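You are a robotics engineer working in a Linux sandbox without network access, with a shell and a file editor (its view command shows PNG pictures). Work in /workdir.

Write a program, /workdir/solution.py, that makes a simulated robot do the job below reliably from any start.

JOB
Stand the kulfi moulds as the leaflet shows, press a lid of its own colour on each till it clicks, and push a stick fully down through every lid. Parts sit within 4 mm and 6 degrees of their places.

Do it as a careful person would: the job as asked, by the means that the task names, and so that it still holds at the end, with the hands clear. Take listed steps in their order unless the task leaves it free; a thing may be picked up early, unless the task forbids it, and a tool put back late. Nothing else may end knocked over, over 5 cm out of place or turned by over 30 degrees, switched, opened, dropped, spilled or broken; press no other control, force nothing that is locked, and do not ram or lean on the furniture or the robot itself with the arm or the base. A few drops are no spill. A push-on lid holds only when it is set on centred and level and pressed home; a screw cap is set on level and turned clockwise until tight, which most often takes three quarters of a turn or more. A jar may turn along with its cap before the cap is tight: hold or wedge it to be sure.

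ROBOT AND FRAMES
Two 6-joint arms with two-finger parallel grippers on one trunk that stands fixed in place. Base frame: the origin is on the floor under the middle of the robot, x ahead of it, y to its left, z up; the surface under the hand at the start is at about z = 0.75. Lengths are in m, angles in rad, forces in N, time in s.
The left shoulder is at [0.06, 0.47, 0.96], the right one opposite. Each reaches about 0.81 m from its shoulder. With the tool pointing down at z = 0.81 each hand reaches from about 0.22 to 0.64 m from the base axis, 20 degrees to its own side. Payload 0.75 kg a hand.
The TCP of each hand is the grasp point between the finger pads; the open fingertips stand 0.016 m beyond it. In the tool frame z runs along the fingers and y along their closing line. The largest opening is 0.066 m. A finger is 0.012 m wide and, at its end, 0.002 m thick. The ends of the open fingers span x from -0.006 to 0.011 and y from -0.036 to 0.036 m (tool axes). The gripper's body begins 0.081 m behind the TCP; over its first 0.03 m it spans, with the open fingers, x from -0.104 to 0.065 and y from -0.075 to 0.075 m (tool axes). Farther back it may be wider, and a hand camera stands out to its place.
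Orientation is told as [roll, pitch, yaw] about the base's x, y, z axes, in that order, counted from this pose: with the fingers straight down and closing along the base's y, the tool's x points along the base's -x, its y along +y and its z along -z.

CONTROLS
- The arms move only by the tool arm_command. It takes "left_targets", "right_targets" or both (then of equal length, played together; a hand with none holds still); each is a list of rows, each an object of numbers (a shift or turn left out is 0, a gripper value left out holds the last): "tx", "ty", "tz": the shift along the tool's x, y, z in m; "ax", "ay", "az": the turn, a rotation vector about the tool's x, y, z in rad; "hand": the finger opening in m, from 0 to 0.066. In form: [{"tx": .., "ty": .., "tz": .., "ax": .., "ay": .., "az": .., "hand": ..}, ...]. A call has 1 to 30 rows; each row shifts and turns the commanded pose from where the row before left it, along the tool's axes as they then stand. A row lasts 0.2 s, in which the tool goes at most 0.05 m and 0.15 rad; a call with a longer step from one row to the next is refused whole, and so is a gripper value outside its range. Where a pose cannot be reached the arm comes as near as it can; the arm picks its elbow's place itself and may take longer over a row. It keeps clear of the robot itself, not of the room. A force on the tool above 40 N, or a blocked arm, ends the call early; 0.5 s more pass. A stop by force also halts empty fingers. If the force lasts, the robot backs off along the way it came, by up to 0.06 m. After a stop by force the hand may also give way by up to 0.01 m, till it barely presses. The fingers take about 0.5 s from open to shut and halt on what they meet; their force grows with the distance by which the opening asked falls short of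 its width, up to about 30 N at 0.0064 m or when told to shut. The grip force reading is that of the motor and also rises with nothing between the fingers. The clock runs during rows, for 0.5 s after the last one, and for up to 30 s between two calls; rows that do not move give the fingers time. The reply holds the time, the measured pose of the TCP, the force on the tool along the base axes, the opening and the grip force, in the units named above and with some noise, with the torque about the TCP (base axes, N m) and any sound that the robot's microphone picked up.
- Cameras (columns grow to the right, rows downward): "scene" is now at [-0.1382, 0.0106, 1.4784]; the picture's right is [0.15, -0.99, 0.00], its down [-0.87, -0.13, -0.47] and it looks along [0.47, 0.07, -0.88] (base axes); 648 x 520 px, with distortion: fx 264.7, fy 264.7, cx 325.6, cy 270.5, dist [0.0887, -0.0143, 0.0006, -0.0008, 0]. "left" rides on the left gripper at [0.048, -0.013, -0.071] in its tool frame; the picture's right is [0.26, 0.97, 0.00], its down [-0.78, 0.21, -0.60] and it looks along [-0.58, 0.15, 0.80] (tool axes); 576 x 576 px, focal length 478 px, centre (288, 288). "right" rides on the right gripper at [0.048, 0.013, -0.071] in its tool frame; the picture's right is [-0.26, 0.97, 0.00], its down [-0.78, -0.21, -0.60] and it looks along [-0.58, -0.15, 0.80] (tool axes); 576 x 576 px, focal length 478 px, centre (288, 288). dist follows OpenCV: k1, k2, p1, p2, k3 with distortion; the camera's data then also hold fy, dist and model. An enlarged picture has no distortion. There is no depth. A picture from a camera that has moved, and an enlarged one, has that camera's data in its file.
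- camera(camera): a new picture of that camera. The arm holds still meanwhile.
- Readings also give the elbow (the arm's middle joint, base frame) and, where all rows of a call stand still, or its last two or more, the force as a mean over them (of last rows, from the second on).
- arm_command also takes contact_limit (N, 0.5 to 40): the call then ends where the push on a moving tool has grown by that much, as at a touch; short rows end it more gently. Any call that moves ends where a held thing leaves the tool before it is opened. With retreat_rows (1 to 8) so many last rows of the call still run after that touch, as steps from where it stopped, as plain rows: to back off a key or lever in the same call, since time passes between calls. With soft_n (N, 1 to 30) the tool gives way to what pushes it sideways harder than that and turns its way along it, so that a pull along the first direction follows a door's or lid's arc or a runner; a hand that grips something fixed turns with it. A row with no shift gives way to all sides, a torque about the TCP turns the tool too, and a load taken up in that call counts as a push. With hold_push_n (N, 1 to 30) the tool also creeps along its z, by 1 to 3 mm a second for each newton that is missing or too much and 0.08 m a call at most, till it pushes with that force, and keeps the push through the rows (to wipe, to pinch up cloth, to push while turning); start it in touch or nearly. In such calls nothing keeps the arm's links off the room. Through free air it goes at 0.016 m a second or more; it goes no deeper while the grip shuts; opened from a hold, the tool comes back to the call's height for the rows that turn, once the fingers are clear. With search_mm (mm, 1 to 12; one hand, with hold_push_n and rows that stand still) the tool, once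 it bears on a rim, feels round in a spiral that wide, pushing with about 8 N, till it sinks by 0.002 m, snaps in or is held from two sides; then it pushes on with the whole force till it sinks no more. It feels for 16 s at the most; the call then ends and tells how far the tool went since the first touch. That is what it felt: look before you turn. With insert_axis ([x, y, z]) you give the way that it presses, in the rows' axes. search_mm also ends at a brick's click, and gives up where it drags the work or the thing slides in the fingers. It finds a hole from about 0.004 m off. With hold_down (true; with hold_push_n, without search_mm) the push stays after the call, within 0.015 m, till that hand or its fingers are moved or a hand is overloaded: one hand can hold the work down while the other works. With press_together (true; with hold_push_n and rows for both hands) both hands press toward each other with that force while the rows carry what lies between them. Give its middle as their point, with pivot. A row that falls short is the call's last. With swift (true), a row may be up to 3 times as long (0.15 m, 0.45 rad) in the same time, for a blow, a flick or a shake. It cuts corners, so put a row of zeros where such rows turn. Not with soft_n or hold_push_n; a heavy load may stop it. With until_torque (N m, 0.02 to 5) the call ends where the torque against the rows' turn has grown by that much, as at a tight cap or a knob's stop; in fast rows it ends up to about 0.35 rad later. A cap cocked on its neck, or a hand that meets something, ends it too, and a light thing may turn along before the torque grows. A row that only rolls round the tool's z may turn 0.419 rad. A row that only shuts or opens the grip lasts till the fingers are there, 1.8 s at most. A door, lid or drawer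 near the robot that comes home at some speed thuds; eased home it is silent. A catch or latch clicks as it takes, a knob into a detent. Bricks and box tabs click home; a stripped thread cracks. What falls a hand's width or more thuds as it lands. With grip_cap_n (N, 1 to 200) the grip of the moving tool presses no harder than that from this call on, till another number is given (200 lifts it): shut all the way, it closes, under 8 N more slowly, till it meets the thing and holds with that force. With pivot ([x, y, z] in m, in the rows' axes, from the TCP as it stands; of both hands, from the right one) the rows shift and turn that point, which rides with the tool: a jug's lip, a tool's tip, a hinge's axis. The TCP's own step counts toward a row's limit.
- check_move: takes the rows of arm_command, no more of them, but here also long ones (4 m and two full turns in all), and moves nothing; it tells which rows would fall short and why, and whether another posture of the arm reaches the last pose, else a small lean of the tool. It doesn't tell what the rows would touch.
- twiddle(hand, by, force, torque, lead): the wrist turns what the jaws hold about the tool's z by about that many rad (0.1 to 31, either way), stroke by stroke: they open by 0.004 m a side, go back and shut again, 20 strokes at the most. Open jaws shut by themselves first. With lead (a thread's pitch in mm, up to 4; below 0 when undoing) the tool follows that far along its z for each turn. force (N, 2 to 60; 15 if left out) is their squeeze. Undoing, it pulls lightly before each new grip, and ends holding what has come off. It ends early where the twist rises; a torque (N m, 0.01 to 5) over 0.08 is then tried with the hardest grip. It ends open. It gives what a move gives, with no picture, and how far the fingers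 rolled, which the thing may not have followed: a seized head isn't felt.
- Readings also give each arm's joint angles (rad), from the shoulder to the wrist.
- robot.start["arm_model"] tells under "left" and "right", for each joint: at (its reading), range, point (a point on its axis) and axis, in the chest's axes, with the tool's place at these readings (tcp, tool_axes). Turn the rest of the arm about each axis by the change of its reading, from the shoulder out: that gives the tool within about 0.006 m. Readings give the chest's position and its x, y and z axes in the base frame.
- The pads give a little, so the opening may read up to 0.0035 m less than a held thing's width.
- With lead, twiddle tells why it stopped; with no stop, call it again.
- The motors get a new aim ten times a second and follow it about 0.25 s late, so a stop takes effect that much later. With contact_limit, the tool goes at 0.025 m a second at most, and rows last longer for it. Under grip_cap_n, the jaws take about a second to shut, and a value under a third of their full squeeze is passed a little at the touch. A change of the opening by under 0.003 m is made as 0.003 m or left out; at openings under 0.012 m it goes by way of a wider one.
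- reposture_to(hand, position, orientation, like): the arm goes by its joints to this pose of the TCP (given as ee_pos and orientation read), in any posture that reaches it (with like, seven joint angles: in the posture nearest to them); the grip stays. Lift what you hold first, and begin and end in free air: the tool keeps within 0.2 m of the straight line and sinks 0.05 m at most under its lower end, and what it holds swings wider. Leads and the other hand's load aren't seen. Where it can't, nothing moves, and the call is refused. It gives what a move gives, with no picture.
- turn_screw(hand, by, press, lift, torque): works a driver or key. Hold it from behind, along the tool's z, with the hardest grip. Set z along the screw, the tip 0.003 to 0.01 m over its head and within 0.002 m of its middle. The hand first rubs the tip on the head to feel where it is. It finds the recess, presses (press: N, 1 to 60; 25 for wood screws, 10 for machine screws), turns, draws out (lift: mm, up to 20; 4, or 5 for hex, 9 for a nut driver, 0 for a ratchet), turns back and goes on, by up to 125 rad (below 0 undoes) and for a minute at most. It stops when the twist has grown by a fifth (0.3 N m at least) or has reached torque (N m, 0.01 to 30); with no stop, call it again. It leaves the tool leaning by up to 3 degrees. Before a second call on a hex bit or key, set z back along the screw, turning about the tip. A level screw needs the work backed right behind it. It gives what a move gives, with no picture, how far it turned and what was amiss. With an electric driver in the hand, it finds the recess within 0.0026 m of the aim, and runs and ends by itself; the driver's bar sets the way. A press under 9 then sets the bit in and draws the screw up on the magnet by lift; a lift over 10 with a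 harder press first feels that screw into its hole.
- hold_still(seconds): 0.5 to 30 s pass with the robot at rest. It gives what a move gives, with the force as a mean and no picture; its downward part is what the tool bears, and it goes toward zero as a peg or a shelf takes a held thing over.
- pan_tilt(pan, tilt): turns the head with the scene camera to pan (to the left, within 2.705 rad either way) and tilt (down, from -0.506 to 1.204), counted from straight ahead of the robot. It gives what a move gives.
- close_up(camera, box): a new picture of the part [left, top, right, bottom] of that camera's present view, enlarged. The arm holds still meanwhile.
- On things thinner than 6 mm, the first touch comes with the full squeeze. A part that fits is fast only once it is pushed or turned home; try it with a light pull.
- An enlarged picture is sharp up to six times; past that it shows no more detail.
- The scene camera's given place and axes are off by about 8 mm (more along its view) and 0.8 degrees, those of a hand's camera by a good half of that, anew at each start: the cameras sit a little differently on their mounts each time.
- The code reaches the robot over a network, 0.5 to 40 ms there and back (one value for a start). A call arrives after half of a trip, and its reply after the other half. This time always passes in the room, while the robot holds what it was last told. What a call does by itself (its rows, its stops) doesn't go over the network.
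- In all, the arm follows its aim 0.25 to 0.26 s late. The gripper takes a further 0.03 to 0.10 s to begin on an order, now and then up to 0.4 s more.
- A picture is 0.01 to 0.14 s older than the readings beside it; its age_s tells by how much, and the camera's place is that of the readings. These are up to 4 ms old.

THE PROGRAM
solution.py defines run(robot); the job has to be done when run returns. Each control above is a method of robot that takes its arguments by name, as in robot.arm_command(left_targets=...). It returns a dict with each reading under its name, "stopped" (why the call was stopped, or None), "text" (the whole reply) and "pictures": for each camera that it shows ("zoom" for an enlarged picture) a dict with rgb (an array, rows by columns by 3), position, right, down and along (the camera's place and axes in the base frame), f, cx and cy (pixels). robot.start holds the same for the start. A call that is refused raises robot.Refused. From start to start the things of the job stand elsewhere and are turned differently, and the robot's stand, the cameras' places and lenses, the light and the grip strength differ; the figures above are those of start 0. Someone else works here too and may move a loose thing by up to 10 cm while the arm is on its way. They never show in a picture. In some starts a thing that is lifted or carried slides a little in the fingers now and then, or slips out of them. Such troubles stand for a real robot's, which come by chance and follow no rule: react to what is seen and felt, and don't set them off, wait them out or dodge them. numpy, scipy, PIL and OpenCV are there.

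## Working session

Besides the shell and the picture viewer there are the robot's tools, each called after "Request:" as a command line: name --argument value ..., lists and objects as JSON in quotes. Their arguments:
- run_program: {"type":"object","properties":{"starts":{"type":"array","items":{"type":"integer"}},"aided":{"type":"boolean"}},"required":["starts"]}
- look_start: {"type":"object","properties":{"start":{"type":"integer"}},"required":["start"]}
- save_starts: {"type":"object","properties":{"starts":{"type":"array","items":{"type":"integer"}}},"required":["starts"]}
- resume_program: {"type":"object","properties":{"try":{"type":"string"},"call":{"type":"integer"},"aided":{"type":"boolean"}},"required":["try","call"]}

Start 0 reads:
t: 0.0
left_ee_pos: [0.3743, 0.3528, 1.0411]
left_orientation: [0.007, 0.019, 0.0]
left_force: [0.5, 0.5, -1.3]
left_ft_torque: [-0.04, -0.01, -0.01]
left_gripper_width: 0.0659
left_gripper_force: 0.0
left_joint angles: [0.356, -0.063, 0.0, 1.709, 0.002, 1.517, 0.354]
left_elbow: [0.098, 0.456, 1.2631]
right_ee_pos: [0.351, -0.0094, 0.9815]
right_orientation: [-0.021, 0.014, 0.009]
right_force: [-0.1, -0.2, 0.4]
right_ft_torque: [0.01, 0.0, -0.02]
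right_gripper_width: 0.0659
right_gripper_force: 0.0
right_joint angles: [1.007, 0.784, 0.0, 0.618, 0.0, 1.765, 0.998]
right_elbow: [0.196, -0.2549, 1.1307]
chest position: [-0.0, -0.0001, 0.9598]
chest axes: [[1.0, 0.0, 0.0], [0.0, 1.0, 0.0], [0.0, 0.0, 1.0]]
head pan, tilt: [0.152, 1.077]
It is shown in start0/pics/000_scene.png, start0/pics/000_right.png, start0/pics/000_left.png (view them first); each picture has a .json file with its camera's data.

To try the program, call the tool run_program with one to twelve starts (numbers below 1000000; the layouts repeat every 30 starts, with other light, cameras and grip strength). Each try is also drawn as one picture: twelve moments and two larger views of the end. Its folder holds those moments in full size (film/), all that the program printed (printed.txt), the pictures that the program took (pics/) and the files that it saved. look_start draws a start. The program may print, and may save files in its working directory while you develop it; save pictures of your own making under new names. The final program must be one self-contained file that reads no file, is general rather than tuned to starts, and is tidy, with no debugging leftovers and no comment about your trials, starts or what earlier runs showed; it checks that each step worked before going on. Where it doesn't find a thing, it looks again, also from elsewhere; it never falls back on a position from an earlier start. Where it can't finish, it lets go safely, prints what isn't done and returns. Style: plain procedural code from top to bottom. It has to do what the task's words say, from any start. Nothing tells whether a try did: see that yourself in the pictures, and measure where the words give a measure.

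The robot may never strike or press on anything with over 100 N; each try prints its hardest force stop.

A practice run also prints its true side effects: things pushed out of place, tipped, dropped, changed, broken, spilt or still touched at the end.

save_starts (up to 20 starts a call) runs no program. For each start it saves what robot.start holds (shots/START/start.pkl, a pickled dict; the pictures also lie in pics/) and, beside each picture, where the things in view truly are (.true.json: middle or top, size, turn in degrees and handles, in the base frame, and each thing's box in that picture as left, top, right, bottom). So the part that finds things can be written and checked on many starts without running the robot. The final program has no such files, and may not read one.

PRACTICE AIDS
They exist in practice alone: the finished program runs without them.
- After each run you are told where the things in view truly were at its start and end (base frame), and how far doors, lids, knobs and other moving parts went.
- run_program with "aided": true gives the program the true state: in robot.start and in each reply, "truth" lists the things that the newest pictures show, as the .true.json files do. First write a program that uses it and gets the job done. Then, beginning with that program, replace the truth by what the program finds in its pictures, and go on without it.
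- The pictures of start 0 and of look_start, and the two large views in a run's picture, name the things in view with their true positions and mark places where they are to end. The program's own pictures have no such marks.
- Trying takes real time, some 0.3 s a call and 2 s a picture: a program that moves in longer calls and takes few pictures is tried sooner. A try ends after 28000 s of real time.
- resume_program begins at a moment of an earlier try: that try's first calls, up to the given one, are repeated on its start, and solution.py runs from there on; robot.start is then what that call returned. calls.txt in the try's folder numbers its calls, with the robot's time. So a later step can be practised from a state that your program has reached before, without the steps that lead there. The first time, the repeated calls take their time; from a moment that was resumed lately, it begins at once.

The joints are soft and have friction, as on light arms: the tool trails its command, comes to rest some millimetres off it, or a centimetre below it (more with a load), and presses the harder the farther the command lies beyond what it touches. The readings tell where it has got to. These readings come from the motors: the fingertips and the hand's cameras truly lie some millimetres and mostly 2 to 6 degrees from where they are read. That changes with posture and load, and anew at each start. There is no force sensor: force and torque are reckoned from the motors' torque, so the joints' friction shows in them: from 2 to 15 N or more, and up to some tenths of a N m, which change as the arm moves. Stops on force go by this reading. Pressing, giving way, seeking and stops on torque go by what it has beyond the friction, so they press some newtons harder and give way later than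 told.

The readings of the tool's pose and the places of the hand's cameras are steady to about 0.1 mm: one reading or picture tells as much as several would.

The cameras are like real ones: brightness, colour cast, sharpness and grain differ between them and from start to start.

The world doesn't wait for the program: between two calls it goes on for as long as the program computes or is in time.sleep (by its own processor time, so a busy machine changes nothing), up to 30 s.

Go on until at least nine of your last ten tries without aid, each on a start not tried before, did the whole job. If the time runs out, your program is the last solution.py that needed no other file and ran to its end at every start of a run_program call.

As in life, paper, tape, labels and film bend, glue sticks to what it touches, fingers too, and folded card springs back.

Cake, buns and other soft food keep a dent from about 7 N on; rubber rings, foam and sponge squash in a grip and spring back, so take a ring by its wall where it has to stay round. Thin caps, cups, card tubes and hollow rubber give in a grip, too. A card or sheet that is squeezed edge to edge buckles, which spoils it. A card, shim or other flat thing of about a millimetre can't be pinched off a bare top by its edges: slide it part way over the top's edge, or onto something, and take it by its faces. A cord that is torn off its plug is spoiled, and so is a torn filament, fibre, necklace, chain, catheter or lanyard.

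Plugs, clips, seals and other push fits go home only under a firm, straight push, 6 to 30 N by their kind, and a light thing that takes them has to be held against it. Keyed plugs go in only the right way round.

```bash
cd /workdir; ls -laR . | head -50; cat start0/pics/*.json; nproc; free -g; python3 --version
```

```text
.:
total 16
drwxr-xr-x  4 agent agent 4096 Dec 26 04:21 .
drwxr-xr-x 22 root  root  4096 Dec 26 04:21 ..
drwxr-xr-x  2 agent agent 4096 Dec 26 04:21 pics
drwxr-xr-x  3 agent agent 4096 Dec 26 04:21 start0

./pics:
total 8
drwxr-xr-x 2 agent agent 4096 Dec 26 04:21 .
drwxr-xr-x 4 agent agent 4096 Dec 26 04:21 ..

./start0:
total 12
drwxr-xr-x 3 agent agent 4096 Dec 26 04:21 .
drwxr-xr-x 4 agent agent 4096 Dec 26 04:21 ..
drwxr-xr-x 2 agent agent 4096 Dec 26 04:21 pics

./start0/pics:
total 1484
drwxr-xr-x 2 agent agent   4096 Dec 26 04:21 .
drwxr-xr-x 3 agent agent   4096 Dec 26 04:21 ..
-rw-r--r-- 1 agent agent    198 Jan  1  1970 000_left.json
-rw-r--r-- 1 agent agent 489728 Jan  1  1970 000_left.png
-rw-r--r-- 1 agent agent    198 Jan  1  1970 000_right.json
-rw-r--r-- 1 agent agent 429710 Jan  1  1970 000_right.png
-rw-r--r-- 1 agent agent    276 Jan  1  1970 000_scene.json
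-rw-r--r-- 1 agent agent 573766 Jan  1  1970 000_scene.png
{"position": [0.3274, 0.3396, 1.1121], "right": [-0.2565, 0.9665, 0.0112], "down": [0.7877, 0.2022, 0.5819], "along": [0.5601, 0.1581, -0.8132], "f": 478.4, "cx": 288.0, "cy": 288.0, "age_s": 0.123}{"position": [0.3038, 0.004, 1.0525], "right": [0.2469, 0.9687, -0.024], "down": [0.7863, -0.1858, 0.5893], "along": [0.5664, -0.1644, -0.8076], "f": 478.4, "cx": 288.0, "cy": 288.0, "age_s": 0.122}{"position": [-0.1382, 0.0106, 1.4784], "right": [0.152, -0.9884, 0.0], "down": [-0.8704, -0.1339, -0.4737], "along": [0.4682, 0.072, -0.8807], "f": 264.7, "cx": 325.6, "cy": 270.5, "fy": 264.7, "dist": [0.0887, -0.0143, 0.0006, -0.0008, 0], "model": "radial", "age_s": 0.129}2
               total        used        free      shared  buff/cache   available
Mem:               3           0           3           0           0           3
Swap:              0           0           0
Python 3.13.15
```

View /workdir/start0/pics/000_scene.png

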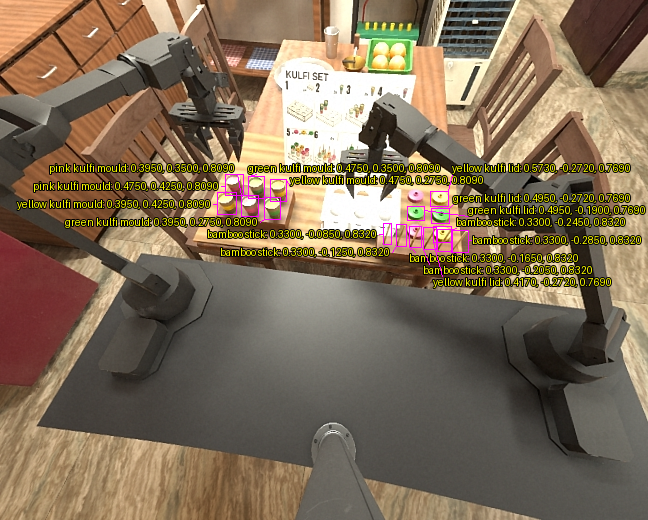

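View /workdir/start0/pics/000_right.png

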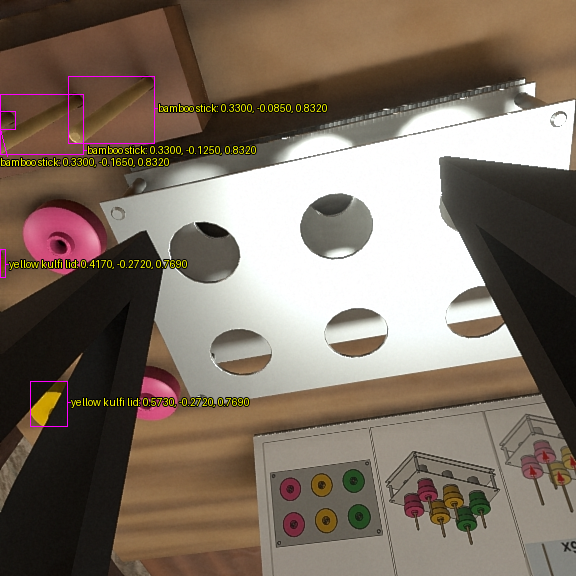

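View /workdir/start0/pics/000_left.png

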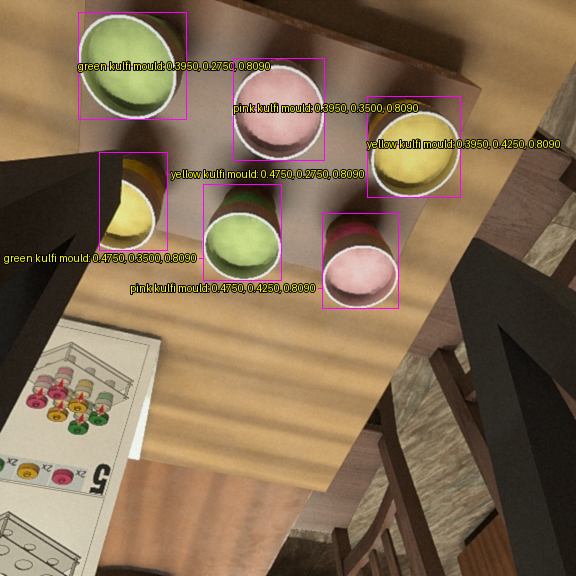

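Request:
save_starts --starts '[0,1,2,3,4,5,6,7,8,9,10,11,12,13,14,15,16,17,18,19]'

```text
shots/0: start.pkl, pics/000_scene.true.json, pics/000_right.true.json, pics/000_left.true.json
shots/1: start.pkl, pics/000_scene.true.json, pics/000_right.true.json, pics/000_left.true.json
shots/2: start.pkl, pics/000_scene.true.json, pics/000_right.true.json, pics/000_left.true.json
shots/3: start.pkl, pics/000_scene.true.json, pics/000_right.true.json, pics/000_left.true.json
shots/4: start.pkl, pics/000_scene.true.json, pics/000_right.true.json, pics/000_left.true.json
shots/5: start.pkl, pics/000_scene.true.json, pics/000_right.true.json, pics/000_left.true.json
shots/6: start.pkl, pics/000_scene.true.json, pics/000_right.true.json, pics/000_left.true.json
shots/7: start.pkl, pics/000_scene.true.json, pics/000_right.true.json, pics/000_left.true.json
shots/8: start.pkl, pics/000_scene.true.json, pics/000_right.true.json, pics/000_left.true.json
shots/9: start.pkl, pics/000_scene.true.json, pics/000_right.true.json, pics/000_left.true.json
shots/10: start.pkl, pics/000_scene.true.json, pics/000_right.true.json, pics/000_left.true.json
shots/11: start.pkl, pics/000_scene.true.json, pics/000_right.true.json, pics/000_left.true.json
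shots/12: start.pkl, pics/000_scene.true.json, pics/000_right.true.json, pics/000_left.true.json
shots/13: start.pkl, pics/000_scene.true.json, pics/000_right.true.json, pics/000_left.true.json
shots/14: start.pkl, pics/000_scene.true.json, pics/000_right.true.json, pics/000_left.true.json
shots/15: start.pkl, pics/000_scene.true.json, pics/000_right.true.json, pics/000_left.true.json
shots/16: start.pkl, pics/000_scene.true.json, pics/000_right.true.json, pics/000_left.true.json
shots/17: start.pkl, pics/000_scene.true.json, pics/000_right.true.json, pics/000_left.true.json
shots/18: start.pkl, pics/000_scene.true.json, pics/000_right.true.json, pics/000_left.true.json
shots/19: start.pkl, pics/000_scene.true.json, pics/000_right.true.json, pics/000_left.true.json
```

Request:
look_start --start 1

```text
t: 0.0
left_ee_pos: [0.343, 0.0834, 1.0044]
left_orientation: [0.019, 0.014, -0.005]
left_force: [0.0, -0.1, -0.8]
left_ft_torque: [-0.01, -0.04, -0.01]
left_gripper_width: 0.066
left_gripper_force: 0.1
left_joint angles: [0.939, 0.449, 0.0, 1.124, 0.0, 1.593, 0.934]
left_elbow: [0.169, 0.3219, 1.204]
right_ee_pos: [0.3591, -0.2136, 1.059]
right_orientation: [-0.014, 0.017, 0.004]
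right_force: [-0.5, -0.2, -0.8]
right_ft_torque: [0.02, -0.02, 0.0]
right_gripper_width: 0.066
right_gripper_force: 0.0
right_joint angles: [0.709, 0.133, 0.0, 1.407, 0.002, 1.625, 0.705]
right_elbow: [0.1351, -0.4061, 1.25]
chest position: [-0.0001, 0.0002, 0.9601]
chest axes: [[1.0, 0.0, 0.0], [0.0, 1.0, 0.0], [0.0, 0.0, 1.0]]
head pan, tilt: [-0.12, 0.805]
pictures: runs/002_start1/pics/000_scene.png, runs/002_start1/pics/000_right.png, runs/002_start1/pics/000_left.png
```

Request:
save_starts --starts '[20,21,22,23,24,25,26,27,28,29,30,31,32,33,34,35,36,37,38,39]'

```text
shots/20: start.pkl, pics/000_scene.true.json, pics/000_right.true.json, pics/000_left.true.json
shots/21: start.pkl, pics/000_scene.true.json, pics/000_right.true.json, pics/000_left.true.json
shots/22: start.pkl, pics/000_scene.true.json, pics/000_right.true.json, pics/000_left.true.json
shots/23: start.pkl, pics/000_scene.true.json, pics/000_right.true.json, pics/000_left.true.json
shots/24: start.pkl, pics/000_scene.true.json, pics/000_right.true.json, pics/000_left.true.json
shots/25: start.pkl, pics/000_scene.true.json, pics/000_right.true.json, pics/000_left.true.json
shots/26: start.pkl, pics/000_scene.true.json, pics/000_right.true.json, pics/000_left.true.json
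shots/27: start.pkl, pics/000_scene.true.json, pics/000_right.true.json, pics/000_left.true.json
shots/28: start.pkl, pics/000_scene.true.json, pics/000_right.true.json, pics/000_left.true.json
shots/29: start.pkl, pics/000_scene.true.json, pics/000_right.true.json, pics/000_left.true.json
shots/30: start.pkl, pics/000_scene.true.json, pics/000_right.true.json, pics/000_left.true.json
shots/31: start.pkl, pics/000_scene.true.json, pics/000_right.true.json, pics/000_left.true.json
shots/32: start.pkl, pics/000_scene.true.json, pics/000_right.true.json, pics/000_left.true.json
shots/33: start.pkl, pics/000_scene.true.json, pics/000_right.true.json, pics/000_left.true.json
shots/34: start.pkl, pics/000_scene.true.json, pics/000_right.true.json, pics/000_left.true.json
shots/35: start.pkl, pics/000_scene.true.json, pics/000_right.true.json, pics/000_left.true.json
shots/36: start.pkl, pics/000_scene.true.json, pics/000_right.true.json, pics/000_left.true.json
shots/37: start.pkl, pics/000_scene.true.json, pics/000_right.true.json, pics/000_left.true.json
shots/38: start.pkl, pics/000_scene.true.json, pics/000_right.true.json, pics/000_left.true.json
shots/39: start.pkl, pics/000_scene.true.json, pics/000_right.true.json, pics/000_left.true.json
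```

```bash
cd /workdir; cat shots/0/pics/000_scene.true.json; echo; python3 -c "
import pickle
d=pickle.load(open('shots/0/start.pkl','rb'))
for k,v in d.items():
    if k=='pictures':
        for c,p in v.items(): print(c,{a:(b if a!='rgb' else b.shape) for a,b in p.items()})
    else: print(k,repr(v))
"
```

```text
{"time_s": 0.0, "things": [{"name": "green kulfi mould", "centre": [0.475, 0.35, 0.809], "size": [0.046, 0.046, 0.1], "yaw": -90.0, "tilt": 0, "foot_top_z": [0.759, 0.859], "box": [248, 176, 264, 198]}, {"name": "bamboo stick", "centre": [0.33, -0.085, 0.832], "size": [0.006, 0.006, 0.135], "yaw": -90.0, "tilt": 0, "foot_top_z": [0.765, 0.9], "box": [383, 223, 391, 244]}, {"name": "green kulfi mould", "centre": [0.395, 0.275, 0.809], "size": [0.046, 0.046, 0.1], "yaw": -90.0, "tilt": 0, "foot_top_z": [0.759, 0.859], "box": [264, 197, 280, 219]}, {"name": "bamboo stick", "centre": [0.33, -0.125, 0.832], "size": [0.006, 0.006, 0.135], "yaw": -90.0, "tilt": 0, "foot_top_z": [0.765, 0.9], "box": [396, 224, 406, 246]}, {"name": "yellow kulfi mould", "centre": [0.395, 0.425, 0.809], "size": [0.046, 0.046, 0.1], "yaw": -90.0, "tilt": 0, "foot_top_z": [0.759, 0.859], "box": [217, 192, 236, 214]}, {"name": "bamboo stick", "centre": [0.33, -0.165, 0.832], "size": [0.006, 0.006, 0.135], "yaw": -90.0, "tilt": 0, "foot_top_z": [0.765, 0.9], "box": [409, 226, 421, 247]}, {"name": "yellow kulfi mould", "centre": [0.475, 0.275, 0.809], "size": [0.046, 0.046, 0.1], "yaw": -90.0, "tilt": 0, "foot_top_z": [0.759, 0.859], "box": [270, 179, 286, 201]}, {"name": "bamboo stick", "centre": [0.33, -0.205, 0.832], "size": [0.006, 0.006, 0.135], "yaw": -90.0, "tilt": 0, "foot_top_z": [0.765, 0.9], "box": [423, 227, 436, 249]}, {"name": "pink kulfi mould", "centre": [0.475, 0.425, 0.809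], "size": [0.046, 0.046, 0.1], "yaw": -90.0, "tilt": 0, "foot_top_z": [0.759, 0.859], "box": [225, 174, 243, 195]}, {"name": "bamboo stick", "centre": [0.33, -0.245, 0.832], "size": [0.006, 0.006, 0.135], "yaw": -90.0, "tilt": 0, "foot_top_z": [0.765, 0.9], "box": [437, 229, 452, 251]}, {"name": "pink kulfi mould", "centre": [0.395, 0.35, 0.809], "size": [0.046, 0.046, 0.1], "yaw": -90.0, "tilt": 0, "foot_top_z": [0.759, 0.859], "box": [241, 195, 258, 216]}, {"name": "bamboo stick", "centre": [0.33, -0.285, 0.832], "size": [0.006, 0.006, 0.135], "yaw": -90.0, "tilt": 0, "foot_top_z": [0.765, 0.9], "box": [451, 230, 468, 252]}, {"name": "green kulfi lid", "centre": [0.495, -0.19, 0.769], "size": [0.053, 0.053, 0.02], "yaw": 0.0, "tilt": 0, "foot_top_z": [0.759, 0.779], "box": [407, 206, 424, 220]}, {"name": "green kulfi lid", "centre": [0.495, -0.272, 0.769], "size": [0.053, 0.053, 0.02], "yaw": 0.0, "tilt": 0, "foot_top_z": [0.759, 0.779], "box": [431, 208, 449, 223]}, {"name": "yellow kulfi lid", "centre": [0.573, -0.272, 0.769], "size": [0.053, 0.053, 0.02], "yaw": 0.0, "tilt": 0, "foot_top_z": [0.759, 0.779], "box": [430, 191, 448, 206]}, {"name": "yellow kulfi lid", "centre": [0.417, -0.272, 0.769], "size": [0.053, 0.053, 0.02], "yaw": -90.0, "tilt": 0, "foot_top_z": [0.759, 0.779], "box": [433, 226, 451, 242]}]}
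stopped None
text 't: 0.0\nleft_ee_pos: [0.3743, 0.3528, 1.0411]\nleft_orientation: [0.007, 0.019, 0.0]\nleft_force: [0.5, 0.5, -1.3]\nleft_ft_torque: [-0.04, -0.01, -0.01]\nleft_gripper_width: 0.0659\nleft_gripper_force: 0.0\nleft_joint angles: [0.356, -0.063, 0.0, 1.709, 0.002, 1.517, 0.354]\nleft_elbow: [0.098, 0.456, 1.2631]\nright_ee_pos: [0.351, -0.0094, 0.9815]\nright_orientation: [-0.021, 0.014, 0.009]\nright_force: [-0.1, -0.2, 0.4]\nright_ft_torque: [0.01, 0.0, -0.02]\nright_gripper_width: 0.0659\nright_gripper_force: 0.0\nright_joint angles: [1.007, 0.784, 0.0, 0.618, 0.0, 1.765, 0.998]\nright_elbow: [0.196, -0.2549, 1.1307]\nchest position: [-0.0, -0.0001, 0.9598]\nchest axes: [[1.0, 0.0, 0.0], [0.0, 1.0, 0.0], [0.0, 0.0, 1.0]]\nhead pan, tilt: [0.152, 1.077]'
t 0.0
left_ee_pos [0.3743, 0.3528, 1.0411]
left_orientation [0.007, 0.019, 0.0]
left_force [0.5, 0.5, -1.3]
left_ft_torque [-0.04, -0.01, -0.01]
left_gripper_width 0.0659
left_gripper_force 0.0
left_joint angles [0.356, -0.063, 0.0, 1.709, 0.002, 1.517, 0.354]
left_elbow [0.098, 0.456, 1.2631]
right_ee_pos [0.351, -0.0094, 0.9815]
right_orientation [-0.021, 0.014, 0.009]
right_force [-0.1, -0.2, 0.4]
right_ft_torque [0.01, 0.0, -0.02]
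right_gripper_width 0.0659
right_gripper_force 0.0
right_joint angles [1.007, 0.784, 0.0, 0.618, 0.0, 1.765, 0.998]
right_elbow [0.196, -0.2549, 1.1307]
chest position [-0.0, -0.0001, 0.9598]
chest axes [[1.0, 0.0, 0.0], [0.0, 1.0, 0.0], [0.0, 0.0, 1.0]]
head pan, tilt [0.152, 1.077]
scene {'position': array([-0.1382,  0.0106,  1.4784]), 'right': array([ 0.152 , -0.9884,  0.    ]), 'down': array([-0.8704, -0.1339, -0.4737]), 'along': array([ 0.4682,  0.072 , -0.8807]), 'f': 264.7, 'cx': 325.6, 'cy': 270.5, 'fy': 264.7, 'dist': array([ 0.0887, -0.0143,  0.0006, -0.0008,  0.    ]), 'model': 'radial', 'age_s': 0.129, 'rgb': (520, 648, 3)}
right {'position': array([0.3038, 0.004 , 1.0525]), 'right': array([ 0.2469,  0.9687, -0.024 ]), 'down': array([ 0.7863, -0.1858,  0.5893]), 'along': array([ 0.5664, -0.1644, -0.8076]), 'f': 478.4, 'cx': 288.0, 'cy': 288.0, 'age_s': 0.122, 'rgb': (576, 576, 3)}
left {'position': array([0.3274, 0.3396, 1.1121]), 'right': array([-0.2565,  0.9665,  0.0112]), 'down': array([0.7877, 0.2022, 0.5819]), 'along': array([ 0.5601,  0.1581, -0.8132]), 'f': 478.4, 'cx': 288.0, 'cy': 288.0, 'age_s': 0.123, 'rgb': (576, 576, 3)}
arm_model {'left': {'at': [0.35657, -0.06353, 0.0, 1.70955, 0.00122, 1.51669, 0.35517], 'range': [[-3.05433, 3.05433], [-1.81514, 1.22173], [0.0, 0.0], [0.03491, 3.10669], [-3.05433, 3.05433], [-1.8326, 2.19911], [-3.05433, 3.05433]], 'point': [[0.06, 0.47, -0.048], [0.06, 0.47, 0.0], [0.06, 0.47, 0.0], [0.0978, 0.4559, 0.3032], [0.2847, 0.3863, 0.2882], [0.3782, 0.3515, 0.2807], [0.3761, 0.3521, 0.1759]], 'axis': [[0.0, 0.0, -1.0], [0.349, 0.9371, 0.0], [0.0, 0.0, 0.0], [0.349, 0.9371, 0.0], [-0.9345, 0.348, 0.0751], [0.3489, 0.9371, -0.0012], [0.0202, -0.0062, 0.9998]], 'slides': [False, False, False, False, False, False, False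], 'tcp': [0.3742, 0.3527, 0.081], 'tool_axes': [[-0.9998, 0.0005, 0.0194], [0.0006, 1.0, 0.0062], [-0.0194, 0.0062, -0.9998]]}, 'right': {'at': [1.00723, 0.78313, 0.0, 0.61854, 0.0007, 1.76523, 0.99833], 'range': [[-3.05433, 3.05433], [-1.81514, 1.22173], [0.0, 0.0], [0.03491, 3.10669], [-3.05433, 3.05433], [-1.8326, 2.19911], [-3.05433, 3.05433]], 'point': [[0.06, -0.47, -0.0481], [0.06, -0.47, 0.0], [0.06, -0.47, 0.0], [0.1956, -0.2554, 0.1706], [0.3009, -0.0887, 0.2042], [0.3536, -0.0054, 0.2211], [0.3521, -0.0076, 0.1164]], 'axis': [[0.0, 0.0, 1.0], [-0.8453, 0.5342, 0.0], [0.0, 0.0, 0.0], [-0.8453, 0.5342, 0.0], [0.5266, 0.8333, 0.1683], [-0.8454, 0.5341, 0.0007], [-0.0141, -0.0211, -0.9997]], 'slides': [False, False, False, False, False, False, False], 'tcp': [0.3509, -0.0096, 0.0214], 'tool_axes': [[-0.9999, -0.0081, 0.0135], [-0.0084, 0.9997, -0.021], [-0.0133, -0.0211, -0.9997]]}}
```

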